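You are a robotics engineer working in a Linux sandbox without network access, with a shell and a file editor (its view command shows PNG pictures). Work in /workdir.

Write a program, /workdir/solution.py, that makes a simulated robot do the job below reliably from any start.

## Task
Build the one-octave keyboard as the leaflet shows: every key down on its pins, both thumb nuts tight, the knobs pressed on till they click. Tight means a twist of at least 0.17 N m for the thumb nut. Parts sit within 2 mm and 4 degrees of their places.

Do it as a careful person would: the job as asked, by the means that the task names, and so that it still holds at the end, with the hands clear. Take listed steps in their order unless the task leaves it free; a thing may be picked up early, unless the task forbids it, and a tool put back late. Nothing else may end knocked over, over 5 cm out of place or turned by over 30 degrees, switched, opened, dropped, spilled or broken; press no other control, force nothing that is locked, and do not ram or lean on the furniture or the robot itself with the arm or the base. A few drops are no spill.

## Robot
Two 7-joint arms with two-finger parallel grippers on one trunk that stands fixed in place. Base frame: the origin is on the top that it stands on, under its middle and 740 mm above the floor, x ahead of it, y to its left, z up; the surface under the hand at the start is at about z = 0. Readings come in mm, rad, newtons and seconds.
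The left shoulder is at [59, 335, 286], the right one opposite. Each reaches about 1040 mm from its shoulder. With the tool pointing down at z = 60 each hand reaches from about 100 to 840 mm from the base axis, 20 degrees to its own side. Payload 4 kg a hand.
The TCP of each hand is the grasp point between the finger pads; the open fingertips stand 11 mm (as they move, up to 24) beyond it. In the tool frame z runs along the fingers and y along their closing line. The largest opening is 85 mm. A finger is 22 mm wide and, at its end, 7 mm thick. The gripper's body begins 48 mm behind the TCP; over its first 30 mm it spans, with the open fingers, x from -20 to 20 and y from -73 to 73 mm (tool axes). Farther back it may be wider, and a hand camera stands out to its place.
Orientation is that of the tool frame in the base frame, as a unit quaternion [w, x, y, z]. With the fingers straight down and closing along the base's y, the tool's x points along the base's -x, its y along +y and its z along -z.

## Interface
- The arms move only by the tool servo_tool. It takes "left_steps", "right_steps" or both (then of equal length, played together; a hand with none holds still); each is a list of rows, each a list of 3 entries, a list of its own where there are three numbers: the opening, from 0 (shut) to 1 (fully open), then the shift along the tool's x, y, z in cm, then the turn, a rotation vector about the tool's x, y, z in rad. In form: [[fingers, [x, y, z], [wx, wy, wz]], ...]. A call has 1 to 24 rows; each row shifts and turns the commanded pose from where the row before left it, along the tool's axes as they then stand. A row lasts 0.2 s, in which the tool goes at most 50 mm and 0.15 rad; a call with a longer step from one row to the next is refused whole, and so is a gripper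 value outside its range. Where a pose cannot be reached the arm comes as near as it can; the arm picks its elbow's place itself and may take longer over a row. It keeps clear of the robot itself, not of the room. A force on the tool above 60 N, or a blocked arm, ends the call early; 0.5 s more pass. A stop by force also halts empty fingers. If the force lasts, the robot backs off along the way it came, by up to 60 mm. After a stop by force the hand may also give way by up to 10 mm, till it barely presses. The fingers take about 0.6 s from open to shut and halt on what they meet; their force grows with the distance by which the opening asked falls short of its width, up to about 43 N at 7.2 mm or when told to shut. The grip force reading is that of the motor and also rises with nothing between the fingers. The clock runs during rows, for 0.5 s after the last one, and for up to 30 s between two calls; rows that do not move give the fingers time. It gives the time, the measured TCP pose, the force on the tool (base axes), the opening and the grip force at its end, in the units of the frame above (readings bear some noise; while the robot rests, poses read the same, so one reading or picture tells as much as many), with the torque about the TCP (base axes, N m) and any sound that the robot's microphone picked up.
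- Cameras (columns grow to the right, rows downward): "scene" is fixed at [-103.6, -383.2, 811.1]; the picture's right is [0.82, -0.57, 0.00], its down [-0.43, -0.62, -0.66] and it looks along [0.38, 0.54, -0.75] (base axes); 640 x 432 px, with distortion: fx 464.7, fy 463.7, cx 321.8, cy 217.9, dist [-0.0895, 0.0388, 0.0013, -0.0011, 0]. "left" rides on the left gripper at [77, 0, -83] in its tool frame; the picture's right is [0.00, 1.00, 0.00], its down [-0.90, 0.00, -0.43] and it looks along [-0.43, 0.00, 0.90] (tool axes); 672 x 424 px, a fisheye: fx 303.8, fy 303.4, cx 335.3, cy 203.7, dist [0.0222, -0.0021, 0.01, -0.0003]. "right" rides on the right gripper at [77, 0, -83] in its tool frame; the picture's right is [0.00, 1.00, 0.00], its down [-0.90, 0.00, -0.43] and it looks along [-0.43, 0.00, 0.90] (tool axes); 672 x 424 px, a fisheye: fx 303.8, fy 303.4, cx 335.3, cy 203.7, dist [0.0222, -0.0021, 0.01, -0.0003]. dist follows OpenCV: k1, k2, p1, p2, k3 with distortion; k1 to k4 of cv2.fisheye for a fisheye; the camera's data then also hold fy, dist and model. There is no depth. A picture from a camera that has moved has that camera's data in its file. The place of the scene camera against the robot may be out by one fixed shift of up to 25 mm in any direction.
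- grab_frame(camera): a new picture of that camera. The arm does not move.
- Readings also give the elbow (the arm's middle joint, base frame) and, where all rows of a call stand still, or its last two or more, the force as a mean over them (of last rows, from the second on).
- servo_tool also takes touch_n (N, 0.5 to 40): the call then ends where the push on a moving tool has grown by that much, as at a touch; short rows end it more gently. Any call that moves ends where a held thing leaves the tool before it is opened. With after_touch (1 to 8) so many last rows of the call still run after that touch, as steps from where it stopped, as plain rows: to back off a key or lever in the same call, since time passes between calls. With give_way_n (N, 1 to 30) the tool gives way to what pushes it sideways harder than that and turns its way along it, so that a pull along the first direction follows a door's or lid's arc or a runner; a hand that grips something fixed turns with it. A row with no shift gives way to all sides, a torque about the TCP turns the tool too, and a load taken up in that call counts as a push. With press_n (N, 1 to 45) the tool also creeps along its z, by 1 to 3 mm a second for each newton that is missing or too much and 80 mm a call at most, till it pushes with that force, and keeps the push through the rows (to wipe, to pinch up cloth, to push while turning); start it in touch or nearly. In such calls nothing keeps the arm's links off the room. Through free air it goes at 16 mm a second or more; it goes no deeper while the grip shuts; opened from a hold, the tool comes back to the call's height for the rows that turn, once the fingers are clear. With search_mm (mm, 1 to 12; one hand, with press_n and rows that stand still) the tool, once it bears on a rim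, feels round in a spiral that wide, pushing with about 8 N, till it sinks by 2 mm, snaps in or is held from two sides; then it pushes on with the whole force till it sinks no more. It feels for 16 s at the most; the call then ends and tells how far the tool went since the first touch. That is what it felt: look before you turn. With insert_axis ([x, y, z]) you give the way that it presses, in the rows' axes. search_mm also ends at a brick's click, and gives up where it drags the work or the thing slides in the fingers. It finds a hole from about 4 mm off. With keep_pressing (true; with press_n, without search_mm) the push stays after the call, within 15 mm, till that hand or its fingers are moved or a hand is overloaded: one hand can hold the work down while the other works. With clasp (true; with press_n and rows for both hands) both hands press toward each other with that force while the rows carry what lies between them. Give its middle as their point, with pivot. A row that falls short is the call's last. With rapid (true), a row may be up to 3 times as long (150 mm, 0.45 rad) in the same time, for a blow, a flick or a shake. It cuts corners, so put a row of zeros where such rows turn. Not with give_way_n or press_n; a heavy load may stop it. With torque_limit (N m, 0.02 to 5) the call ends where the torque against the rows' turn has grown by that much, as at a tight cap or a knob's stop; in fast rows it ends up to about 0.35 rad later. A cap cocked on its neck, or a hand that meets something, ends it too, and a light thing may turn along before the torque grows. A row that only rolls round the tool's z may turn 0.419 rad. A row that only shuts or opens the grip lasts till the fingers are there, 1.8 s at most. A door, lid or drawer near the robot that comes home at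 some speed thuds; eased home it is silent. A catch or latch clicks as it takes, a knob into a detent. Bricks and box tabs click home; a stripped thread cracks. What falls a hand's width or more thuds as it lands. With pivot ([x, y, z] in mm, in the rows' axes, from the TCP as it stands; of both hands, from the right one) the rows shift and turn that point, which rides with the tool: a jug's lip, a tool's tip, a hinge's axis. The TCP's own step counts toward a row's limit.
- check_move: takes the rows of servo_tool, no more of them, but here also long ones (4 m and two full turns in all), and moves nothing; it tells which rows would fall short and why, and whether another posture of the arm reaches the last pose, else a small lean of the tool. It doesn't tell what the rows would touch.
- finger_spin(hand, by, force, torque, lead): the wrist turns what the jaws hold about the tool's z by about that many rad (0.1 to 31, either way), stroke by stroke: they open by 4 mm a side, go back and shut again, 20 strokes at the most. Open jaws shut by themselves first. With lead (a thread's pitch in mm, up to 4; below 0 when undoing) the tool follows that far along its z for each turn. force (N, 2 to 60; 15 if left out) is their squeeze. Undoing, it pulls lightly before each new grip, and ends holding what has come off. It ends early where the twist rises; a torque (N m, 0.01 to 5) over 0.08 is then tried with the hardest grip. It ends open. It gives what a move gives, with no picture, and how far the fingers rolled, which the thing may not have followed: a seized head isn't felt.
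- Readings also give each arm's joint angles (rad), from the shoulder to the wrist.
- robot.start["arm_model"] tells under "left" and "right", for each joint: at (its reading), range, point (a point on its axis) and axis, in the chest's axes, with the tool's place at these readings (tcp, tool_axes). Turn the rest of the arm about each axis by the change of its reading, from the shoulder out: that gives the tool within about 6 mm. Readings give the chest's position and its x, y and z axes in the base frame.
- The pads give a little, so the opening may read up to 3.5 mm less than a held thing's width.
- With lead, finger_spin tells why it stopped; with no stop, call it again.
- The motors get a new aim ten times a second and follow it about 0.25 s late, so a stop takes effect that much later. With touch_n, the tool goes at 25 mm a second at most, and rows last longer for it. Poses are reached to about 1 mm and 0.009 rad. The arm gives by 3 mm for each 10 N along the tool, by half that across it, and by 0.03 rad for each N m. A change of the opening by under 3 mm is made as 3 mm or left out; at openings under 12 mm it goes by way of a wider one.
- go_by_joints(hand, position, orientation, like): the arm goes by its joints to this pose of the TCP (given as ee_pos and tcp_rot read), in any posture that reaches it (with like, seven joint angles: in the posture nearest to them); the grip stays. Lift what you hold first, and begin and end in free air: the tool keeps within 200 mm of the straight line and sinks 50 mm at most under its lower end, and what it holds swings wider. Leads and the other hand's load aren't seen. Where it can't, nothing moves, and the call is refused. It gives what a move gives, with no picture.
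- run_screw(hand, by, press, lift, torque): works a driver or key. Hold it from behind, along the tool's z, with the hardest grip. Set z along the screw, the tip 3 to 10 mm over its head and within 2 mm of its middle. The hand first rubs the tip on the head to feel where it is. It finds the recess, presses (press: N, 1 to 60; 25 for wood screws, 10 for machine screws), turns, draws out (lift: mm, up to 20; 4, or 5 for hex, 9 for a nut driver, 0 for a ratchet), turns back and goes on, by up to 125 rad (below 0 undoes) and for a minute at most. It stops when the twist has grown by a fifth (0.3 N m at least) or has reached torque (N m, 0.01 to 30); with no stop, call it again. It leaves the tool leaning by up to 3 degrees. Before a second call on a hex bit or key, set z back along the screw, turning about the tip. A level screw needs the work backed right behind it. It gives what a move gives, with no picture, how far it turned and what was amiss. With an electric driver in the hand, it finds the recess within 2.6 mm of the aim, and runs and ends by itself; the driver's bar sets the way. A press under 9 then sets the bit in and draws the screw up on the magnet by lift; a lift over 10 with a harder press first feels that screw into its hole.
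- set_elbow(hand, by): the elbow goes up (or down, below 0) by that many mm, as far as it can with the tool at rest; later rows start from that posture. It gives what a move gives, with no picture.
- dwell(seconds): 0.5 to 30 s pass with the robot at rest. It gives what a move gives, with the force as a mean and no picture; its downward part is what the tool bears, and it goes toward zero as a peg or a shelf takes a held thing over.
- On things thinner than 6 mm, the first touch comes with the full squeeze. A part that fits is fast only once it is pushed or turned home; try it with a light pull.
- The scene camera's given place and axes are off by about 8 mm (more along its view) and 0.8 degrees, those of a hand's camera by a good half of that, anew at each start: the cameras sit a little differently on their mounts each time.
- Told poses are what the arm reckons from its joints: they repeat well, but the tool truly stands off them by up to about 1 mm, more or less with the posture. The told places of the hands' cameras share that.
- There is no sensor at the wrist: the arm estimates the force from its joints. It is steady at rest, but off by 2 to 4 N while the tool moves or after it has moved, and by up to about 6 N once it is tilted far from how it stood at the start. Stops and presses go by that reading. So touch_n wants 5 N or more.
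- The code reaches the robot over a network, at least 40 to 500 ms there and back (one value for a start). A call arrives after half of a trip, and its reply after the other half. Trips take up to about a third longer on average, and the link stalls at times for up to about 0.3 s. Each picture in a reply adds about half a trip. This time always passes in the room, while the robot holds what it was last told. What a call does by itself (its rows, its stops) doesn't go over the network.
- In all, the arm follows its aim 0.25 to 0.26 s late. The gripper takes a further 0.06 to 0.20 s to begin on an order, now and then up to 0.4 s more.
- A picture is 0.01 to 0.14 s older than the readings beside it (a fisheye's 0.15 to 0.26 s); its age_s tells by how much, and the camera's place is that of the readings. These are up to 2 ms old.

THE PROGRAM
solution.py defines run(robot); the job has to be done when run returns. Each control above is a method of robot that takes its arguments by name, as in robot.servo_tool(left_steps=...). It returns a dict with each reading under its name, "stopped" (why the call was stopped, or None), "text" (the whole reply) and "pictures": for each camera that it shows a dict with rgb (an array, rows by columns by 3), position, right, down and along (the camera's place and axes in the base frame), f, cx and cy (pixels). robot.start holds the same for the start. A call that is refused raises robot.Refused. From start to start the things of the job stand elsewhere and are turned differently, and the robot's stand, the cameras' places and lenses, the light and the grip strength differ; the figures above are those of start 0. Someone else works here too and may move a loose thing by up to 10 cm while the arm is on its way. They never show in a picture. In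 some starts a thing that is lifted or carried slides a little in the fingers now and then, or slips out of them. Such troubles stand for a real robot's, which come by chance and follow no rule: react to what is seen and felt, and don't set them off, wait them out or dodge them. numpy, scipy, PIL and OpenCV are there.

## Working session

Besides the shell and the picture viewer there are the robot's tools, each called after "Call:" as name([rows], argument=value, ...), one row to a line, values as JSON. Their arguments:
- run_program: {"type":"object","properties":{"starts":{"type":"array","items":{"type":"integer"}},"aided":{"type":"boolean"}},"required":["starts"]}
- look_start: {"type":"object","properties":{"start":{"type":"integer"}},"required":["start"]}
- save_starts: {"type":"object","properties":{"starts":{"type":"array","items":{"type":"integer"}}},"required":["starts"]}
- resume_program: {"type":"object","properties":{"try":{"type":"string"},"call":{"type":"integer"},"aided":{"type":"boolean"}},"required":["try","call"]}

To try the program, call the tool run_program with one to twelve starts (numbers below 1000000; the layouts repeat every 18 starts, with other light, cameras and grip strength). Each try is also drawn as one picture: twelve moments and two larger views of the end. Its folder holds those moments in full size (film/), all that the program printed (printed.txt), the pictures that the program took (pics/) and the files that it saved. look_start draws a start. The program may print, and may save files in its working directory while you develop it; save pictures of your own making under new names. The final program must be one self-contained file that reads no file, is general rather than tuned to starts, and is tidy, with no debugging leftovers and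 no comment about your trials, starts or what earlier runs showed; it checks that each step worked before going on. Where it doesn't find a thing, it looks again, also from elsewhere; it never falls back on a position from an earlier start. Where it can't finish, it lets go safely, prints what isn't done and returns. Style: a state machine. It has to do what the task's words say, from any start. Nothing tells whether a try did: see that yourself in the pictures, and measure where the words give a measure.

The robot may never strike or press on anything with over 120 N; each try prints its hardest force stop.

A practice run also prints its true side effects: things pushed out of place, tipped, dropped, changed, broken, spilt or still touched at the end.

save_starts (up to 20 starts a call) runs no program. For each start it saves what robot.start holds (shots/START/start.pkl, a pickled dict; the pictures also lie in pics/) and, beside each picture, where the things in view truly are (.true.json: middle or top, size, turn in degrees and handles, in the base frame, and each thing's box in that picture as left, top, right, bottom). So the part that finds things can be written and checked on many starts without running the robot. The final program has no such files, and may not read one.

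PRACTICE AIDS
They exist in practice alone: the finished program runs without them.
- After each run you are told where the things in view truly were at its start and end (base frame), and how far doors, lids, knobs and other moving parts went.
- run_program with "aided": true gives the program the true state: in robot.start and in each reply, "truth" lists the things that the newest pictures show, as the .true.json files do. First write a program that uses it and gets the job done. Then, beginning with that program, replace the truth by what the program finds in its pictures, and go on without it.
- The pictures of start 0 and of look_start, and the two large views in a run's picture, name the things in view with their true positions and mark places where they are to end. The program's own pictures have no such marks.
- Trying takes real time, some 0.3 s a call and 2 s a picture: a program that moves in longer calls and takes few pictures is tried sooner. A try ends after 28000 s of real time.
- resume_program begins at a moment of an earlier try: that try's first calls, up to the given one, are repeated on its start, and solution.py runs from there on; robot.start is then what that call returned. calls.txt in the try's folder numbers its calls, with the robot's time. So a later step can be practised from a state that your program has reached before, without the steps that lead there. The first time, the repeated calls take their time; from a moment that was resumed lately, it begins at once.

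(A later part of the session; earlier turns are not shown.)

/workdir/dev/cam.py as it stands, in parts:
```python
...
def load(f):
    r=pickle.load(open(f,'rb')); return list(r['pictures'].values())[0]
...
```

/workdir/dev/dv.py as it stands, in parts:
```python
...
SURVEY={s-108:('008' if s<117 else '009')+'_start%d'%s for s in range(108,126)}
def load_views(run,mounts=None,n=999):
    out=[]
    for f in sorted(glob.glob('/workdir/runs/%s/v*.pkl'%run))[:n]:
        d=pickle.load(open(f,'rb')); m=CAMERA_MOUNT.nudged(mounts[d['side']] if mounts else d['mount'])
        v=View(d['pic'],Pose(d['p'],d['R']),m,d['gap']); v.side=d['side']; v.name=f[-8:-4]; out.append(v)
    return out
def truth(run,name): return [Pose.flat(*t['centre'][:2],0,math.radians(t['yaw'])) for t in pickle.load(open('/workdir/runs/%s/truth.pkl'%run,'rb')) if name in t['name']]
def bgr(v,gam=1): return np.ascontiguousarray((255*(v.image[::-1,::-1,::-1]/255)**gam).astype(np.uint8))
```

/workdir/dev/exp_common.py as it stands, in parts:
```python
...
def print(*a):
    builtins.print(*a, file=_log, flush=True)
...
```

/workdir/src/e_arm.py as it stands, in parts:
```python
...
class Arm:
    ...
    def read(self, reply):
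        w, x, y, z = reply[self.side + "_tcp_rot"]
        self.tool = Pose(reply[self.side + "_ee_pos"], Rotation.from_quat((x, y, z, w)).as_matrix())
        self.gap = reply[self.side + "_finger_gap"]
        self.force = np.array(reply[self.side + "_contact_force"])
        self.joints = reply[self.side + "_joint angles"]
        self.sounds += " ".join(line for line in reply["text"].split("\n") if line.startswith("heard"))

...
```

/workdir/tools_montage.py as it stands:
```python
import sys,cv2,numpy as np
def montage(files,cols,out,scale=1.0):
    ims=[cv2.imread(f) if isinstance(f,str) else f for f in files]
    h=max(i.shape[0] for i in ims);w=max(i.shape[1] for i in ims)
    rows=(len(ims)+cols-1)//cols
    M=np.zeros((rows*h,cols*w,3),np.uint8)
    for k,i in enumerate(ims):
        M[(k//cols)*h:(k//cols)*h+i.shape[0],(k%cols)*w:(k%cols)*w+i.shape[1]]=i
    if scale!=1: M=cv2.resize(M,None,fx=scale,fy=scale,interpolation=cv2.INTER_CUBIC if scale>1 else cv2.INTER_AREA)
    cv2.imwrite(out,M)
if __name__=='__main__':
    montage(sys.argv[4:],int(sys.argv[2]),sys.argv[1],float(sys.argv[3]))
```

```bash
cd /workdir; cat src/c_models.py src/d_calib.py src/e_arm.py
```

```text
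# ---------------------------------------------------------------- the kit, in mm
# Every part has its origin under its middle, x toward the player's right and y toward the rear.

PITCH = 23.5
WHITE_PLACES = [(k - 3.5) * PITCH for k in range(8)]
BLACK_PLACES = [k * PITCH for k in (-3, -2, 0, 1, 2)]
STUD_PLACES, SHAFT_PLACES, POST_ROW = (-96.0, 96.0), (-46.0, 0.0, 46.0), 64.0
WHITE_PIN_ROW, BLACK_PIN_ROW, REAR_PIN_ROW = -60.0, -22.0, 35.8
FELT_TOP, BLOCK_TOP, POST_TOP = 17.2, 40.6, 60.5
WHITE_HOLE, BLACK_HOLE, PANEL_HOLES = 54.0, 30.7, 9.0
PANEL_THICKNESS, NUT_HEIGHT, KNOB_HEIGHT = 6.0, 14.0, 17.0
X, Y, Z = np.eye(3)


def case_shape():
    shape = Shape(3.0)
    shape.box((-94.5, -83.3, 0), (94.5, 83.5, 15.7))
    shape.box((-94.5, 48.8, 15.7), (94.5, 83.5, BLOCK_TOP))
    rows = shape.edges
    shape.edges = rows[(abs(rows[:, 3]) > 0.9) & (rows[:, 2] > 1) & ~((rows[:, 1] > 0) & (rows[:, 2] < 20))]
    for front, rear in ((-70, -50), (-30, -14), (26, 46)):
        for y, way in ((front, -1), (rear, 1)):
            shape.line((-92, y, FELT_TOP), (92, y, FELT_TOP), way * Y, Z, crease=False, colour=REDNESS)
            shape.line((-92, y, 15.7), (92, y, 15.7), way * Y, -Z, crease=False, colour=REDNESS)
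    for side in (-1, 1):
        shape.box((side * 94.5, -85.7, 2.5), (side * 111, 25, 23.4), radius=2.7)
        shape.box((side * 94.5, 25, 2.5), (side * 111, 86.3, 40.7), radius=2.7)
        for front, rear in ((-83, -72), (-48, -32), (-11, 24)):
            shape.line((side * 94.5, front, 15.7), (side * 94.5, rear, 15.7), Z, -side * X, colour=REDNESS)
    for x in STUD_PLACES:
        shape.rod(x, POST_ROW, 3.1, 43, 58)
    for x in SHAFT_PLACES:
        shape.rod(x, POST_ROW - 0.3, 2.4, 43, 58)
    shape.spacing = 1.5
    for places, row in ((WHITE_PLACES, WHITE_PIN_ROW), (BLACK_PLACES, BLACK_PIN_ROW)):
        for x in places:
            shape.rod(x, row, 1.5, 18.5, 23, colour=REDNESS)
            shape.rod(x, REAR_PIN_ROW, 1.5, 18.5, 25, colour=REDNESS)
    return shape


def white_shape(left_notch, right_notch):
    shape = Shape(2.0)
    head, notch, end = 11.4, -19, 64
    left, right = -5.75 if left_notch else -head, 5.75 if right_notch else head
    shape.prism([(-head, -end), (head, -end)] + [(head, notch), (right, notch)] * right_notch
                + [(right, end), (left, end)] + [(left, notch), (-head, notch)] * left_notch, 1, 16)
    shape.block((-head, -end, 0), (head, notch, 16))
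    shape.block((left, -end, 0), (right, end, 16))
    shape.ring(0, WHITE_HOLE, 16, 1.8, hole=True, count=12)
    return shape


def black_shape():
    shape = Shape(2.0)
    body, ridge, end, front, rear, low, top = 5.3, 4.85, 40.4, -35.2, 17.7, 16, 28
    slope = unit(vec(0, low - top, front + end))
    for way in (-1, 1):
        x, r, flank = way * body, way * ridge, unit(vec(way * (top - low), 0, body - ridge))
        shape.line((x, -end, 1), (x, end, 1), way * X, -Z)
        shape.line((x, rear, low), (x, end, low), way * X, Z)
        shape.line((r, front, top), (r, rear, top), flank, Z)
        shape.line((x, -end, 0), (x, -end, low), way * X, -Y)
        shape.line((x, end, 0), (x, end, low), way * X, Y)
        shape.line((x, -end, low), (r, front, top), flank, slope)
        shape.line((x, rear, low), (r, rear, top), flank, Y)
        shape.line((x, -end, low), (x, rear, low), way * X, flank, crease=False)
        shape.line((-body, way * end, 1), (body, way * end, 1), way * Y, -Z)
    shape.line((-body, end, low), (body, end, low), Y, Z)
    shape.line((-body, -end, low), (body, -end, low), -Y, slope)
    shape.line((-ridge, front, top), (ridge, front, top), slope, Z)
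    shape.line((-ridge, rear, top), (ridge, rear, top), Y, Z)
    shape.block((-body, -end, 0), (body, end, low))
    shape.block((-ridge, front, 0), (ridge, rear, top))
    shape.ring(0, BLACK_HOLE, low, 1.8, hole=True, count=12)
    return shape


def panel_shape():
    shape = Shape(3.0)
    shape.box((-111, -29, 0), (111, 29, PANEL_THICKNESS))
    for places, radius in ((STUD_PLACES, 3.3), (SHAFT_PLACES, 3.1)):
        for x in places:
            shape.ring(x, PANEL_HOLES, PANEL_THICKNESS, radius, hole=True, count=16)
    return shape


def round_shape(radius, bottom, rim, mark_radius, mark_height):
    """An upright cylinder with a round mark on its top."""
    shape = Shape(2.0)
    shape.ring(0, 0, rim, radius)
    shape.ring(0, 0, bottom, radius, up=-1)
    shape.rod(0, 0, radius, bottom + 0.5, rim - 0.5)
    shape.ring(0, 0, mark_height, mark_radius, hole=True, count=round(4 * mark_radius))
    shape.block((-0.7 * radius, -0.7 * radius, bottom), (0.7 * radius, 0.7 * radius, rim))
    return shape


def pads_shape():
    """The open finger pads, in the tool's frame."""
    shape = Shape(1.5, of_hand=True)
    for way in (-1, 1):
        shape.box((-10.9, way * 42.8, -26.55), (10.9, way * 49.55, 10.9), crease=False)
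    return shape


CASE, PANEL, BLACK, PADS = case_shape(), panel_shape(), black_shape(), pads_shape()
NUT, KNOB = round_shape(11.8, 6, NUT_HEIGHT, 2.9, NUT_HEIGHT), round_shape(9.95, 1, 16.4, 7.3, KNOB_HEIGHT)


def calibrate(views, case):
    """The camera's true place on its hand, and the case's pose, from views of the case and of the open pads."""
    sigma = np.r_[6, 6, 1, 0.004, 0.004, 0.04, 4, 4, 4, 0.008, 0.008, 0.008,
                  np.tile((0.3, 0.3, 0.3, 0.001, 0.001, 0.001), len(views))]
    mount = views[0].tool.inv() @ views[0].camera
    x = np.zeros(len(sigma))

    def case_term(i, view):
        return view, CASE, lambda at: (view.camera @ mount.nudged(at[6:12] + at[12 + 6 * i:18 + 6 * i]).inv()
                                       @ view.tool.inv() @ case.nudged(at[:6])), ()
    for i, view in enumerate(views):
        seen = fit_shape([view], CASE, case, (10, 10, 6, 0.015, 0.015, 0.05), (20, 14, 9, 6, 4, 3)).pose
        x[12 + 6 * i:18 + 6 * i] = view.camera.twist_to(case @ seen.inv() @ view.camera)
    terms = [case_term(i, view) for i, view in enumerate(views)]
    x, _, _ = adjust(terms, sigma, (3, 3, 3), x)
    terms += [(view, PADS, lambda at, view=view: view.camera @ mount.nudged(at[6:12]).inv(), ()) for view in views]
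    x, support, _ = adjust(terms, sigma, (5, 3, 2, 2), x)
    return mount.nudged(x[6:12]), case.nudged(x[:6]), support


# ---------------------------------------------------------------- arms

FINGERS_DOWN = np.diag([-1.0, 1.0, -1.0])
FULL_OPENING = 85.0
WRIST_LENGTH = 309.5
NEAREST, FARTHEST = 250.0, 725.0    # how near and far from its shoulder a wrist can be


def hand_pose(x, y, z, yaw=0.0, pitch=0.0):
    """Fingers down with the camera looking toward yaw; pitch swings the fingers that way."""
    return Pose((x, y, z), rot((0, 0, yaw)) @ rot((0, -pitch, 0)) @ FINGERS_DOWN)


def heading(tool):
    return math.atan2(-tool.R[0, 1], tool.R[1, 1])


def lean(tool):
    return rotvec(rot((0, 0, -heading(tool))) @ tool.R @ FINGERS_DOWN)


def efforts(path):
    """How many rows each step of a path needs."""
    steps = np.array([a.twist_to(b) for a, b in zip(path, path[1:])])
    return np.maximum(norm(steps[:, :3]) / 45, norm(steps[:, 3:]) / 0.138)


class Arm:
    """One arm with its gripper and camera. Every move is reckoned from the measured pose."""

    def __init__(self, robot, side):
        self.robot, self.side = robot, side
        self.sign = 1 if side == "left" else -1
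        self.shoulder = vec(60, 330 * self.sign, 286)
        self.mount = CAMERA_MOUNT
        self.opening = FULL_OPENING
        self.sounds = ""
        self.read(robot.start)

    def read(self, reply):
        w, x, y, z = reply[self.side + "_tcp_rot"]
        self.tool = Pose(reply[self.side + "_ee_pos"], Rotation.from_quat((x, y, z, w)).as_matrix())
        self.gap = reply[self.side + "_finger_gap"]
        self.force = np.array(reply[self.side + "_contact_force"])
        self.joints = reply[self.side + "_joint angles"]
        self.sounds += " ".join(line for line in reply["text"].split("\n") if line.startswith("heard"))

    def polar(self, point):
        x, y = point[:2] - self.shoulder[:2]
        return math.hypot(x, y), math.atan2(y, x)

    def span(self, tool):
        return norm(tool((0, 0, -WRIST_LENGTH)) - self.shoulder)

    def swing(self, tool, near=2.9):
        """How far the wrist is wound from looking straight away from the shoulder; it can go about one turn."""
        return near + wrap(self.sign * (heading(tool) - self.polar(tool.p)[1]) - near)

    def winding(self):
        return self.swing(self.tool, math.pi - 0.15 - self.joints[6] - self.joints[4] * math.cos(self.joints[5]))

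    def within_reach(self, tool, nearest=NEAREST + 6, farthest=FARTHEST - 6):
        """The pose, shifted away from the shoulder or toward it as far as the arm needs."""
        out = unit(np.r_[tool.p[:2] - self.shoulder[:2], 0])
        wrist = tool((0, 0, -WRIST_LENGTH)) - self.shoulder
        span = min(max(norm(wrist), nearest), farthest)
        along = wrist @ out
        if span == norm(wrist) or along ** 2 + span ** 2 < wrist @ wrist:
            return tool
        return tool.shifted(out * (math.sqrt(along ** 2 + span ** 2 - wrist @ wrist) - along))

    def leg(self, start, goal, swing, goal_swing):
        """Poses a row apart along the straight way, bent where it would pass too near the shoulder."""
        (r0, a0), (r1, a1) = self.polar(start.p), self.polar(goal.p)
        leans, spans = (lean(start), lean(goal)), (self.span(start), self.span(goal))
        arc = max(min(abs(a1 - a0), 3.0), 1e-6)

        def at(t):
            inverse = (math.sin((1 - t) * arc) / r0 + math.sin(t * arc) / r1) / math.sin(arc)
            radius, azimuth = max(1 / inverse, min(r0, r1, 200) - 1), a0 + (a1 - a0) * t
            yaw = azimuth + self.sign * (swing + (goal_swing - swing) * t)
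            place = self.shoulder[:2] + radius * vec(math.cos(azimuth), math.sin(azimuth))
            pose = Pose((*place, start.p[2] + (goal.p[2] - start.p[2]) * t),
                        rot((0, 0, yaw)) @ rot(leans[0] + (leans[1] - leans[0]) * t) @ FINGERS_DOWN)
            return self.within_reach(pose, min(NEAREST + 6, *spans) - 0.5, max(FARTHEST - 6, *spans) + 0.5)
        times = np.linspace(0, 1, 5 + int(norm(goal.p - start.p) / 15 + abs(goal_swing - swing) * 10))
        effort = np.r_[0, np.cumsum(efforts([at(t) for t in times]) + 1e-6)]
        marks = np.linspace(0, effort[-1], math.ceil(effort[-1]) + 1)[1:-1]
        return [at(t) for t in np.interp(marks, effort, times)] + [goal]

    def route(self, start, goal, swing, goal_swing, height):
        """Up to the height, across, and down."""
        lifted = [self.within_reach(pose.raised(height - pose.p[2])) if pose.p[2] < height - 3 else pose
                  for pose in (start, goal)]
        stops = [start, *lifted, goal]
        swings = [self.swing(pose, near) for pose, near in zip(stops, (swing, swing, goal_swing, goal_swing))]
        return [pose for i in range(3) if stops[i] is not stops[i + 1]
                for pose in self.leg(stops[i], stops[i + 1], swings[i], swings[i + 1])]

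    def rows(self, path):
        steps = [a.twist_to(b) for a, b in zip([self.tool] + path, path)]
        return [[self.opening / FULL_OPENING, (step[:3] / 10).tolist(), step[3:].tolist()] for step in steps]

    def can_follow(self, path):
        """Asks the robot whether the whole path is in reach."""
        path = [self.tool] + path
        while len(path) > 25:
            bends = [norm(a.p + c.p - 2 * b.p) + norm(a.p - c.p) / 8 + 30 * norm(a.twist_to(c)[3:])
                     for a, b, c in zip(path, path[1:], path[2:])]
            del path[1 + int(np.argmin(bends))]
        try:
            return "short" not in self.robot.check_move(**{self.side + "_steps": self.rows(path[1:])})["text"]
        except self.robot.Refused:
            return False

    def follow(self, path, rest=0, **options):
        """True if the path was run to its end."""
        fine = []
        for start, goal in zip([self.tool] + path, path):
            step = start.twist_to(goal)
            count = math.ceil(max(norm(step[:3]) / 49.5, norm(step[3:]) / 0.149, 1e-9))
            fine += [start.nudged(step * k / count) for k in range(1, count + 1)]
        rows = self.rows(fine + fine[-1:] * rest)
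        for first in range(0, len(rows), 24):
            reply = self.robot.servo_tool(**{self.side + "_steps": rows[first:first + 24]}, **options)
            self.read(reply)
            if reply["stopped"] or "out of reach" in reply["text"]:
                return False
        return True

    def move(self, goal, rest=1, **options):
        """A short, straight move."""
        return self.follow([goal], rest, **options)

    def set_opening(self, opening):
        self.opening = min(max(float(opening), 0.0), FULL_OPENING)
        self.move(self.tool, rest=0)

    def look(self):
        picture = self.robot.grab_frame(camera=self.side)["pictures"][self.side]
        return View(picture, self.tool, self.mount, self.gap)

    def facing(self, radius, azimuth, z, swing, pitch=0.0):
        """A pose given from the shoulder; the azimuth counts toward the arm's own side."""
        x, y = self.shoulder[:2] + radius * vec(math.cos(azimuth), math.sin(self.sign * azimuth))
        return hand_pose(x, y, z, self.sign * (azimuth + swing), pitch)
```

```bash
cd /workdir; cat dev/dv.py dev/survey4.py dev/devlog.py; ls runs runs/008_start108 | head -80
```

```text
# dev helpers: exec the sources in one namespace
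import glob,pickle,sys,os,time
sys.path.insert(0,'/workdir')
for _f in sorted(glob.glob('/workdir/src/*.py')): exec(compile(open(_f).read(),_f,'exec'))
from tools_montage import montage
np.set_printoptions(precision=3,suppress=True,linewidth=170)
def told_tool(pic):
    u,_,vt=np.linalg.svd(np.array([pic['right'],pic['down'],pic['along']]).T)
    return Pose(pic['position'],u@vt)@CAMERA_MOUNT.inv()
def oldview(f,d=np.zeros(6),gap=85):
    pic=list(pickle.load(open('/workdir/runs/'+f+'.pkl','rb'))['pictures'].values())[0]
    return View(pic,told_tool(pic),CAMERA_MOUNT.nudged(np.array(d,float)),gap)
def draw(view,items,scale=2,crop=None,gam=0.75,others=(),flip=True):
    im=cv2.resize((255*(view.image[:,:,::-1]/255)**gam).astype(np.uint8),None,fx=scale,fy=scale,interpolation=cv2.INTER_CUBIC)
    for shape,pose in items:
        m=match_edges(view,shape,pose,2,[o for o in others if o[1] is not pose])
        if not len(m.points): continue
        for a,t,e in zip(view.project(pose(m.points)),m.trust,m.misses(pose)):
            c=(0,255,0) if t>.5 and abs(e)<.9 else (0,0,255) if t>.5 else (255,128,0)
            cv2.circle(im,(int(((a[0]+.5)*scale-.5)*16),int(((a[1]+.5)*scale-.5)*16)),13,c,-1,cv2.LINE_AA,4)
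    if crop is not None:
        c=view.project(crop[0])*scale; w,h=crop[1:]
        im=cv2.getRectSubPix(im,(w,h),(float(round(c[0])),float(round(c[1]))))
    return np.ascontiguousarray(im[::-1,::-1]) if flip else im
def bundle(views,objs,g,free,mount0,reaches=(6,4,3,2,2,2),vs=(.4,.4,.4,.0015,.0015,.0015),ms=(3,3,3,.01,.01,.01),verbose=True):
    """objs: list of [builder(g), pose, sigma, view indices]; fits free params, object poses, mount and per-view errors"""
    nk=len(free);no=len(objs);nv=len(views)
    sg=np.r_[np.full(nk,1.5),np.concatenate([o[2] for o in objs]),ms,np.tile(vs,nv)]; x=np.zeros(len(sg))
    def state(x):
        gg=dict(g)
        for n,(k,v) in enumerate(zip(free,x)): gg[k]=g[k]+v+0.004+0.0011*(n*7%13)
        for i,v in enumerate(views): v.camera=v.tool@mount0.nudged(x[nk+6*no:nk+6*no+6]+x[nk+6*no+6+6*i:nk+6*no+12+6*i])
        return gg,[o[1].nudged(x[nk+6*i:nk+6*i+6]) for i,o in enumerate(objs)]
    def pts(shape,m,pose):
        r=shape.edges[m.index]; eye=pose.inv()(m.view.camera.p); ac=unit(np.cross(r[:,3:6],unit(eye-r[:,:3])))
        sgn=np.where(r[:,15]!=0,r[:,15],np.sign((ac*(r[:,6:9]+r[:,9:12])).sum(1)))
        return r[:,:3]+ac*(sgn*r[:,12])[:,None]
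    for reach in reaches:
        gg,poses=state(x); shapes=[o[0](gg) for o in objs]
        M=[(i,match_edges(views[j],shapes[i],poses[i],reach,[(shapes[k],poses[k]) for k in range(no) if k!=i])) for i,o in enumerate(objs) for j in o[3]]
        M=[m for m in M if len(m[1].points)]
        def res(x,rebuild=False):
            gg,poses=state(x); sh=[o[0](gg) for o in objs] if rebuild else shapes
            if any(len(a.edges)!=len(b.edges) for a,b in zip(sh,shapes)): return None
            return np.concatenate([((m.view.project(poses[i](pts(sh[i],m,poses[i]) if rebuild else m.points))-m.found)*m.normals).sum(1) for i,m in M])
        r=res(x); tr=np.concatenate([m.trust for i,m in M]); J=[]
        for k in range(len(x)):
            e=np.zeros(len(x));e[k]=sg[k]*1e-4; a=res(x+e,k<nk)
            J.append((a-r)*1e4 if a is not None else (r-res(x-e,True))*1e4)
        J=np.array(J).T; d=np.zeros(len(x))
        for sc in np.geomspace(.6,.25,8)*reach:
            w=tr/(1+((r+J@d)/sc)**2)**2/1.0; H=J.T@(J*w[:,None])+np.eye(len(x)); d=-np.linalg.solve(H,J.T@(w*r)+x/sg)
        x=x+d*sg
    gg,poses=state(x); sd=np.sqrt(np.diag(np.linalg.inv(H)))*sg
    if verbose:
        print('n',len(r),'med',np.median(abs(r+J@d)[tr>.5]))
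        print(', '.join('%s=%.2f(%.2f)'%(k,gg[k],s) for k,s in zip(free,sd)))
        print('mount',x[nk+6*no:nk+6*no+6]*[1,1,1,1e3,1e3,1e3],'view rms',x[nk+6*no+6:].reshape(-1,6).std(0)*[1,1,1,1e3,1e3,1e3])
        for p in poses: print(p.p,round(math.degrees(p.yaw),2),round(math.degrees(p.tilt),2),end=' | ')
        print()
    return gg,poses,mount0.nudged(x[nk+6*no:nk+6*no+6])
def view_of(f,mount=None):
    d=pickle.load(open(f if f.startswith('/') else '/workdir/runs/'+f+'.pkl','rb'))
    return View(d['pic'],Pose(d['p'],d['R']),mount or CAMERA_MOUNT,d['gap'])
SURVEY={s-108:('008' if s<117 else '009')+'_start%d'%s for s in range(108,126)}
def load_views(run,mounts=None,n=999):
    out=[]
    for f in sorted(glob.glob('/workdir/runs/%s/v*.pkl'%run))[:n]:
        d=pickle.load(open(f,'rb')); m=CAMERA_MOUNT.nudged(mounts[d['side']] if mounts else d['mount'])
        v=View(d['pic'],Pose(d['p'],d['R']),m,d['gap']); v.side=d['side']; v.name=f[-8:-4]; out.append(v)
    return out
def truth(run,name): return [Pose.flat(*t['centre'][:2],0,math.radians(t['yaw'])) for t in pickle.load(open('/workdir/runs/%s/truth.pkl'%run,'rb')) if name in t['name']]
def bgr(v,gam=1): return np.ascontiguousarray((255*(v.image[::-1,::-1,::-1]/255)**gam).astype(np.uint8))


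def travel(a, goal, height, rest=2):
    s = a.swing(goal)
    for gs in (s, s + 2 * math.pi if s < 2.9 else s - 2 * math.pi):
        path = a.route(a.tool, goal, a.winding(), gs, height)
        if a.can_follow(path):
            return a.follow(path, rest)
    log('no way to', goal.p)
    return False

def run(robot):
    arms = [Arm(robot, s) for s in ('left', 'right')]
    case = [t for t in robot.start['truth'] if t['name'] == 'keyboard case']
    pickle.dump(robot.start['truth'], open('truth.pkl', 'wb'))
    travel(arms[1], arms[1].facing(340, 1.2, 300, 0.6), 300, 0)
    for a in arms:
        stops = [(290, -1.15, 0.5), (470, -0.75, 0.6), (400, -0.15, 0.5), (420, 0.45, 0.4), (300, 1.0, 0.4)]
        if a.sign < 0: stops = stops[::-1]
        for r, az, sw in stops:
            if travel(a, a.facing(r, az, 300, sw, -0.25), 300): a.look()
        if case:
            c = vec(*case[0]['centre'])
            az = a.polar(c)[1]
            for sw, h in ((1.0, 230), (2.6, 200), (4.2, 230)):
                yaw = az + a.sign * sw
                goal = a.within_reach(hand_pose(c[0] + 37 * math.cos(yaw), c[1] + 37 * math.sin(yaw), h - 83, yaw))
                if travel(a, goal, 200 if norm(goal.p - a.tool.p) > 150 else 0): a.look()
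        if a.sign > 0: travel(a, a.facing(340, 1.2, 300, 2.9), 300, 0)


# ---- dev only: logging
import builtins, pickle, time
_log = open('log.txt', 'w')
np.set_printoptions(precision=2, suppress=True, linewidth=200)
def log(*a):
    builtins.print(*a, file=_log, flush=True)
def desc(p): return '%s yaw %.2f rv %s' % (p.p, math.degrees(p.yaw), np.round((p.R.T @ Z)[:2] * 1e3))
def tw(a, b): return a.twist_to(b) * [1, 1, 1, 1e3, 1e3, 1e3]
def extra(r):
    return [l[:230] for l in r['text'].split('\n') if not l.startswith(('left_', 'right_', 'chest', 'clock', 'truth', 'left joints allow', 'right joints allow'))]
_N = dict(views=0, calls=0)
class _Spy:
    def __init__(self, robot): self._r = robot; self.start = robot.start; self.Refused = robot.Refused
    def __getattr__(self, name):
        f = getattr(self._r, name)
        def call(**k):
            _N['calls'] += 1
            try: r = f(**k)
            except self.Refused as e:
                log('#%d' % _N['calls'], name, 'REFUSED', str(e)[:300]); raise
            if name == 'check_move':
                if 'short' in r['text']: log('#%d' % _N['calls'], 'check', r['text'][:260])
            elif name != 'grab_frame':
                s = k.get('hand') or ('left' if 'left_steps' in k else 'right')
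                o = {a: b for a, b in k.items() if not a.endswith('_steps') and a != 'hand'}
                log('#%d' % _N['calls'], s[0], name if name != 'servo_tool' else '%d rows' % len(k[s + '_steps']), o or '', 't=%.1f' % r['clock'], r[s + '_ee_pos'], 'F', r[s + '_contact_force'], 'gap %.1f/%.0f' % (r[s + '_finger_gap'], r[s + '_grip_force']), 'J', np.round(r[s + '_joint angles'], 1), extra(r) or '')
            return r
        return call
_look = Arm.look
def _saving_look(self):
    pic = self.robot.grab_frame(camera=self.side)["pictures"][self.side]
    name = 'v%03d' % _N['views']; _N['views'] += 1
    pickle.dump(dict(pic=pic, p=self.tool.p, R=self.tool.R, gap=self.gap, side=self.side, mount=CAMERA_MOUNT.twist_to(self.mount)), open(name + '.pkl', 'wb'))
    log('#%d' % _N['calls'], 'look', name)
    return View(pic, self.tool, self.mount, self.gap)
Arm.look = _saving_look
_run = run
def run(robot):
    _run(_Spy(robot))
runs:
002_start0
003_start0
004_start0
004_start1
004_start2
006_start0
006_start18
007_start0
007_start18
007_start36
008_start108
008_start109
008_start110
008_start111
008_start112
008_start113
008_start114
008_start115
008_start116
009_start117
009_start118
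009_start119
009_start120
009_start121
009_start122
009_start123
009_start124
009_start125

runs/008_start108:
calls.txt
film
film.png
log.txt
pics
printed.txt
solution.py
truth.pkl
v000.pkl
v001.pkl
v002.pkl
v003.pkl
v004.pkl
v005.pkl
v006.pkl
v007.pkl
v008.pkl
v009.pkl
v010.pkl
v011.pkl
v012.pkl
v013.pkl
v014.pkl
v015.pkl
```

```bash
cd /workdir; cat dev/exp_common.py dev/exp2.py
```

```text
import builtins
_log = open('log.txt', 'w')
def print(*a):
    builtins.print(*a, file=_log, flush=True)
np.set_printoptions(precision=2, suppress=True, linewidth=200)
def desc(p): return '%s yaw %.2f rv %s' % (p.p, math.degrees(p.yaw), np.round((p.R.T @ Z)[:2] * 1e3))
def tw(a, b): return a.twist_to(b) * [1, 1, 1, 1e3, 1e3, 1e3]
def F(x, y, yaw, z=0): return Pose.flat(x, y, z, math.radians(yaw))

def calib(a, case):
    cx, cy = case.p[:2]
    az = a.azimuth((cx, cy)); views = []
    for i, (rel, h) in enumerate(((4.2, 230), (2.6, 190), (1.0, 230))):
        yaw = az + a.sign * rel
        if a.go(a.eye_at(cx - 40 * math.cos(yaw), cy - 40 * math.sin(yaw), h, yaw, 0), still=2): views.append(a.look(a.side[0] + 'c%d' % i))
    a.mount, case, sup = calibrate(views, case)
    print('mount', tw(CAMERA_MOUNT, a.mount), desc(case), sup)
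    pickle.dump(CAMERA_MOUNT.twist_to(a.mount), open('mount_%s.pkl' % a.side[0], 'wb'))
    return case

def grip_set(a, gap, rows=1):
    a.opening = gap / 85
    a.run([a.aim] * rows, 'grip')

def pick(a, name, shape, pose, grip, gap, zs=0.5):
    tool = pose @ grip
    a.go(a.aim.raised(max(0, 150 - a.aim.p[2])), still=0)
    assert a.go(Pose((*tool.p[:2], 150), tool.R), still=0, gap=gap)
    assert a.go(tool.raised(55), still=2)
    v = a.look(name + '_pick')
    if shape in (NUT, KNOB):
        im = cv2.GaussianBlur(v.image, (0, 0), 1); r, g, b = im[..., 0], im[..., 1], im[..., 2] + 1
        m = (r > 2 * b) & (r > 70) & ((g > .65 * r) if shape is NUT else (g < .62 * r) & (r > 140))
        n, lab, st, cen = cv2.connectedComponentsWithStats(m.astype(np.uint8))
        ps = [v.at_height(c, 12) for c, s in zip(cen[1:], st[1:]) if s[4] > 150]
        p = min(ps, key=lambda p: norm(p - pose.p)); pose = Pose((*p[:2], 0), pose.R)
    fit = fit_shape([v], shape, pose, (3, 3, zs, .003, .003, .04), (12, 8, 5, 3, 2, 2))
    if fit.support < .5: raise RuntimeError('lost ' + name)
    print(name, 'seen', desc(fit.pose), fit.support, fit.count)
    pose = fit.pose
    tool = Pose.flat(*pose.p, pose.yaw) @ grip
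    a.go(tool.raised(55), still=0)
    assert a.go(tool.raised(8), still=0)
    a.go(tool, still=1, touch_n=10)
    grip_set(a, 0)
    held = a.tool.inv() @ pose
    a.go(tool.raised(10), still=0)
    a.go(Pose((*tool.p[:2], 130), tool.R), still=0)
    return held

def align(a, name, shape, held, case, seat, lift, sigma, n=2, others=()):
    for i in range(n):
        want = (case @ seat).raised(lift) @ held.inv()
        if i == 0: a.go(Pose((*want.p[:2], max(130, want.p[2])), want.R), still=0)
        a.go(want, still=2)
        v = a.look(name + '_hover%d' % i)
        f = fit_shape([v], shape, a.tool @ held, sigma, (6, 4, 3, 2, 2))
        print(name, 'held change', tw(a.tool @ held, f.pose), f.support, f.count)
        held = a.tool.inv() @ f.pose
        c = fit_shape([v], CASE, case, (1, 1, .5, .002, .002, .005), (5, 3, 2, 2), others=[(shape, f.pose)] + [(s, case @ p) for s, p in others])
        print(name, 'case change', tw(case, c.pose), c.support, c.count)
        case = c.pose
        print(name, 'off', tw((case @ seat).raised(lift), f.pose))
        pickle.dump((f.pose.p, f.pose.R, case.p, case.R), open(name + '_hover%d_fit.pkl' % i, 'wb'))
    return held, case

def creep(a, base, heights, limit=15):
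    f0 = None
    for h in heights:
        a.go(base.raised(h), still=2, tag='creep %.1f' % h)
        f0 = a.force if f0 is None else f0
        if norm(a.force - f0) > limit: return False
    return True

def pinch(x, y, low, head, pitch=0.0, gap=12):
    p = hand_pose(0, 0, 0, head, pitch)
    return p.shifted(vec(x, y, low + 11 * abs(math.sin(pitch))) - p((0, 0, tip_reach(gap))))

def press(a, name, spot, yaw, force):
    a.opening = 0
    a.go(hand_pose(*spot[:2], a.aim.p[2], yaw), still=2)
    a.go(hand_pose(*spot[:2], spot[2] + 24 + 10, yaw), still=0)
    a.go(hand_pose(*spot[:2], spot[2] + 24 - 14, yaw), still=0, touch_n=force, tag='press ' + name)
    a.go(a.aim, still=2, tag='rest')
    print('   tip-spot', a.tool.p[2] - 24.1 - spot[2])
    a.go(a.aim.raised(50), still=2)

def keys(robot, a, case, jobs):
    placed = []
    for name, shape, pose, seat, grip, gap, low in jobs:
        held = pick(a, name, shape, pose, grip, gap)
        held, case = align(a, name, shape, held, case, seat, 26, (.3, 1.5, .7, .015, .003, .004), others=placed, n=1)
        base = case @ seat @ held.inv()
        a.go(base.raised(26), still=1)
        a.go(base.raised(low), still=2, touch_n=7, tag='insert')
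        a.look(name + '_down')
        grip_set(a, a.gap + 4)
        a.go(a.aim.raised(50), still=2)
        for k in range(2):
            v = a.look(name + '_after%d' % k)
            f = fit_shape([v], shape, case @ seat, (1, 1, 4, .03, .02, .02), (10, 6, 4, 3, 2), others=[(s, case @ p) for s, p in placed])
            print(name, 'after', tw(case @ seat, f.pose), f.support)
            if k or low < 3: break
            press(a, name, (case @ seat)((0, 5, 16)), heading(a.aim), 10)
        placed.append((shape, seat))
    return case

def top(robot, a, case):
    seat = Pose((0, POST_ROW - PANEL_HOLES, BLOCK_TOP))
    held = pick(a, 'panel', PANEL, F(468, 55, -94, 17), pinch(-23.5, 0, 0, -math.pi if a.sign < 0 else 0, 0, 58), 76)
    held, case = align(a, 'panel', PANEL, held, case, seat, 32, (1.5, .5, 1, .01, .015, .006), n=1)
    base = case @ seat @ held.inv()
    a.go(base.raised(24), still=1)
    a.go(base.raised(-2), still=2, touch_n=7, tag='insert')
    a.look('panel_down')
    grip_set(a, 68)
    a.go(a.aim.raised(60), still=2)
    v = a.look('panel_after')
    f = fit_shape([v], PANEL, case @ seat, (1, 1, 4, .03, .02, .02), (10, 6, 4, 3, 2))
    print('panel after', tw(case @ seat, f.pose), f.support)
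    return case

def rounds(robot, a, case, what):
    for name, xy, u, mode in what:
        nut = name.startswith('nut'); shape = NUT if nut else KNOB
        yaw = math.degrees(a.azimuth(xy) + a.sign * 2.0)
        held = pick(a, name, shape, F(*xy, yaw), hand_pose(0, 0, 24 + (4 if nut else 4)), 40)
        spot = case(vec(u, POST_ROW, POST_TOP))
        seat = case.inv() @ Pose.flat(*spot, a.azimuth(spot) + a.sign * (3.5 if nut else 1.6))
        held, case = align(a, name, shape, held, case, seat, 8, (1.5, .3, .7, .001, .001, .001), others=[(PANEL, Pose((0, 55, BLOCK_TOP)))], n=1)
        base = case @ seat @ held.inv()
        a.go(base.raised(4), still=1)
        if nut:
            creep(a, base, (1, 0, -1, -2, -3, -4, -5, -6, -7, -8, -9, -10, -11, -12, -13, -14, -15, -16, -17, -18), 5)
            a.look(name + '_down')
            for k in range(4):
                t0 = time.time()
                r = robot.finger_spin(hand=a.side, by=mode, force=15, torque=0.25, lead=1.5)
                a.read(r); a.aim = a.tool; a.yaw += wrap(heading(a.aim) - a.yaw); a.show('spin', base, t0)
                a.look(name + '_spun%d' % k)
        elif mode == 0:
            creep(a, base, (-10, -14, -17, -19, -21, -23, -25, -27, -29, -31), 42)
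        elif mode == 1:
            a.go(base.raised(-12), still=0, touch_n=8)
            a.go(base.raised(-35), still=0, touch_n=38)
            a.go(a.aim, still=2)
        else:
            a.go(base.raised(-12), still=0, touch_n=8)
            grip_set(a, 40)
            a.go(a.aim.raised(30), still=0)
            press(a, name, spot + (0, 0, 3), heading(a.aim), 35)
        a.look(name + '_down')
        grip_set(a, 40)
        a.go(a.aim.raised(50), still=2)
        v = a.look(name + '_after')
        f = fit_shape([v], shape, (case @ seat).raised(-13), (.3, .3, 4, .001, .001, .001), (10, 6, 4, 3, 2))
        print(name, 'after', case.inv()(f.pose.p), f.support)

def run(robot):
    L, R = Arm(robot, 'left'), Arm(robot, 'right')
    which = round(robot.start['pictures']['scene']['f'])
    a, b = (L, R) if which in (465, 475) else (R, L)
    for x in (a, b): x.go(x.aim.raised(max(0, 310 - x.aim.p[2])), still=0)
    b.go(hand_pose(330, b.sign * 550, 310, b.sign * 1.0), still=0)
    case = calib(a, F(330, 80, -90))
    W = lambda k: Pose((WHITE_PLACES[k], REAR_PIN_ROW - WHITE_HOLE, FELT_TOP))
    H = math.pi / 2
    if which == 465:
        keys(robot, a, case, [('C', white_shape(0, 1), F(313, -132, -95), W(0), pinch(-2.8, 15, 9, H), 34, -2),
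                              ('D', white_shape(1, 1), F(268, 335, -95), W(1), pinch(0, 15, 8, -H, .25), 30, -2),
                              ('E', white_shape(1, 0), F(337, -195, -87), W(2), pinch(2.8, 15, 9, -H), 34, -2),
                              ('F', white_shape(0, 1), F(340, -255, -88), W(3), pinch(-2.8, 15, 9, H), 34, 8),
                              ('C2', white_shape(0, 0), F(197, 259, -117), W(7), pinch(0, 15, 7, -H, .4), 40, 0)])
    elif which == 475:
        rounds(robot, a, case, [('knob0', (340, -70), 0, 0), ('knob1', (286, -74), 46, 1), ('knob2', (450, -105), -46, 2)])
    elif which == 440:
        case = top(robot, a, case)
        rounds(robot, a, case, [('nut0', (530, -204), 96, 20)])
    a.go(a.aim.raised(100))
```

```bash
cd /workdir; cat > tmp/sheet.py <<'E'
exec(open('dev/dv.py').read())
L=int(sys.argv[1])
vs=load_views(SURVEY[L])
ims=[bgr(v) for v in vs]
rows=[np.hstack([cv2.resize(i,None,fx=.7,fy=.7,interpolation=cv2.INTER_AREA) for i in ims[k:k+4]]) for k in range(0,len(ims)//4*4,4)]
cv2.imwrite('tmp/a.png',np.vstack(rows))
print(pickle.load(open('runs/%s/truth.pkl'%SURVEY[L],'rb')))
E
python tmp/sheet.py 3; cat tools_montage.py
```

```text
[{'name': 'keyboard case', 'centre': [213.0, 114.0, 30.0], 'size': [222.0, 172.0, 60.0], 'yaw': 5.0, 'tilt': 0, 'foot_top_z': [0.0, 61.0]}, {'name': 'white piano key', 'centre': [322.0, -126.0, 8.0], 'size': [22.0, 128.0, 16.0], 'yaw': -94.0, 'tilt': 0, 'foot_top_z': [0.0, 16.0]}, {'name': 'white piano key', 'centre': [184.0, 351.0, 8.0], 'size': [22.0, 128.0, 16.0], 'yaw': 162.0, 'tilt': 0, 'foot_top_z': [0.0, 16.0]}, {'name': 'white piano key', 'centre': [440.0, 463.0, 8.0], 'size': [22.0, 128.0, 16.0], 'yaw': 54.0, 'tilt': 0, 'foot_top_z': [0.0, 16.0]}, {'name': 'white piano key', 'centre': [133.0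, -221.0, 8.0], 'size': [22.0, 128.0, 16.0], 'yaw': -110.0, 'tilt': 0, 'foot_top_z': [0.0, 16.0]}, {'name': 'white piano key', 'centre': [300.0, -13.0, 8.0], 'size': [22.0, 128.0, 16.0], 'yaw': -89.0, 'tilt': 0, 'foot_top_z': [0.0, 16.0]}, {'name': 'white piano key', 'centre': [299.0, 305.0, 8.0], 'size': [22.0, 128.0, 16.0], 'yaw': -94.0, 'tilt': 0, 'foot_top_z': [0.0, 16.0]}, {'name': 'white piano key', 'centre': [323.0, -205.0, 8.0], 'size': [22.0, 128.0, 16.0], 'yaw': -67.0, 'tilt': 0, 'foot_top_z': [0.0, 16.0]}, {'name': 'white piano key', 'centre': [369.0, 255.0, 8.0], 'size': [22.0, 128.0, 16.0], 'yaw': -85.0, 'tilt': 0, 'foot_top_z': [0.0, 16.0]}, {'name': 'black piano key', 'centre': [384.0, 62.0, 14.0], 'size': [11.0, 82.0, 28.0], 'yaw': 3.0, 'tilt': 0, 'foot_top_z': [0.0, 28.0]}, {'name': 'black piano key', 'centre': [289.0, 397.0, 14.0], 'size': [11.0, 82.0, 28.0], 'yaw': 120.0, 'tilt': 0, 'foot_top_z': [0.0, 28.0]}, {'name': 'black piano key', 'centre': [479.0, 245.0, 14.0], 'size': [11.0, 82.0, 28.0], 'yaw': -37.0, 'tilt': 0, 'foot_top_z': [0.0, 28.0]}, {'name': 'black piano key', 'centre': [427.0, 322.0, 14.0], 'size': [11.0, 82.0, 28.0], 'yaw': -102.0, 'tilt': 0, 'foot_top_z': [0.0, 28.0]}, {'name': 'black piano key', 'centre': [489.0, 389.0, 14.0], 'size': [11.0, 82.0, 28.0], 'yaw': -92.0, 'tilt': 0, 'foot_top_z': [0.0, 28.0]}, {'name': 'top panel', 'centre': [480.0, 80.0, 16.0], 'size': [222.0, 58.0, 14.0], 'yaw': -90.0, 'tilt': 0, 'foot_top_z': [9.0, 23.0]}, {'name': 'thumb nut', 'centre': [437.0, -321.0, 7.0], 'size': [24.0, 24.0, 14.0], 'yaw': 46.0, 'tilt': 0, 'foot_top_z': [0.0, 14.0]}]
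import sys,cv2,numpy as np
def montage(files,cols,out,scale=1.0):
    ims=[cv2.imread(f) if isinstance(f,str) else f for f in files]
    h=max(i.shape[0] for i in ims);w=max(i.shape[1] for i in ims)
    rows=(len(ims)+cols-1)//cols
    M=np.zeros((rows*h,cols*w,3),np.uint8)
    for k,i in enumerate(ims):
        M[(k//cols)*h:(k//cols)*h+i.shape[0],(k%cols)*w:(k%cols)*w+i.shape[1]]=i
    if scale!=1: M=cv2.resize(M,None,fx=scale,fy=scale,interpolation=cv2.INTER_CUBIC if scale>1 else cv2.INTER_AREA)
    cv2.imwrite(out,M)
if __name__=='__main__':
    montage(sys.argv[4:],int(sys.argv[2]),sys.argv[1],float(sys.argv[3]))
```

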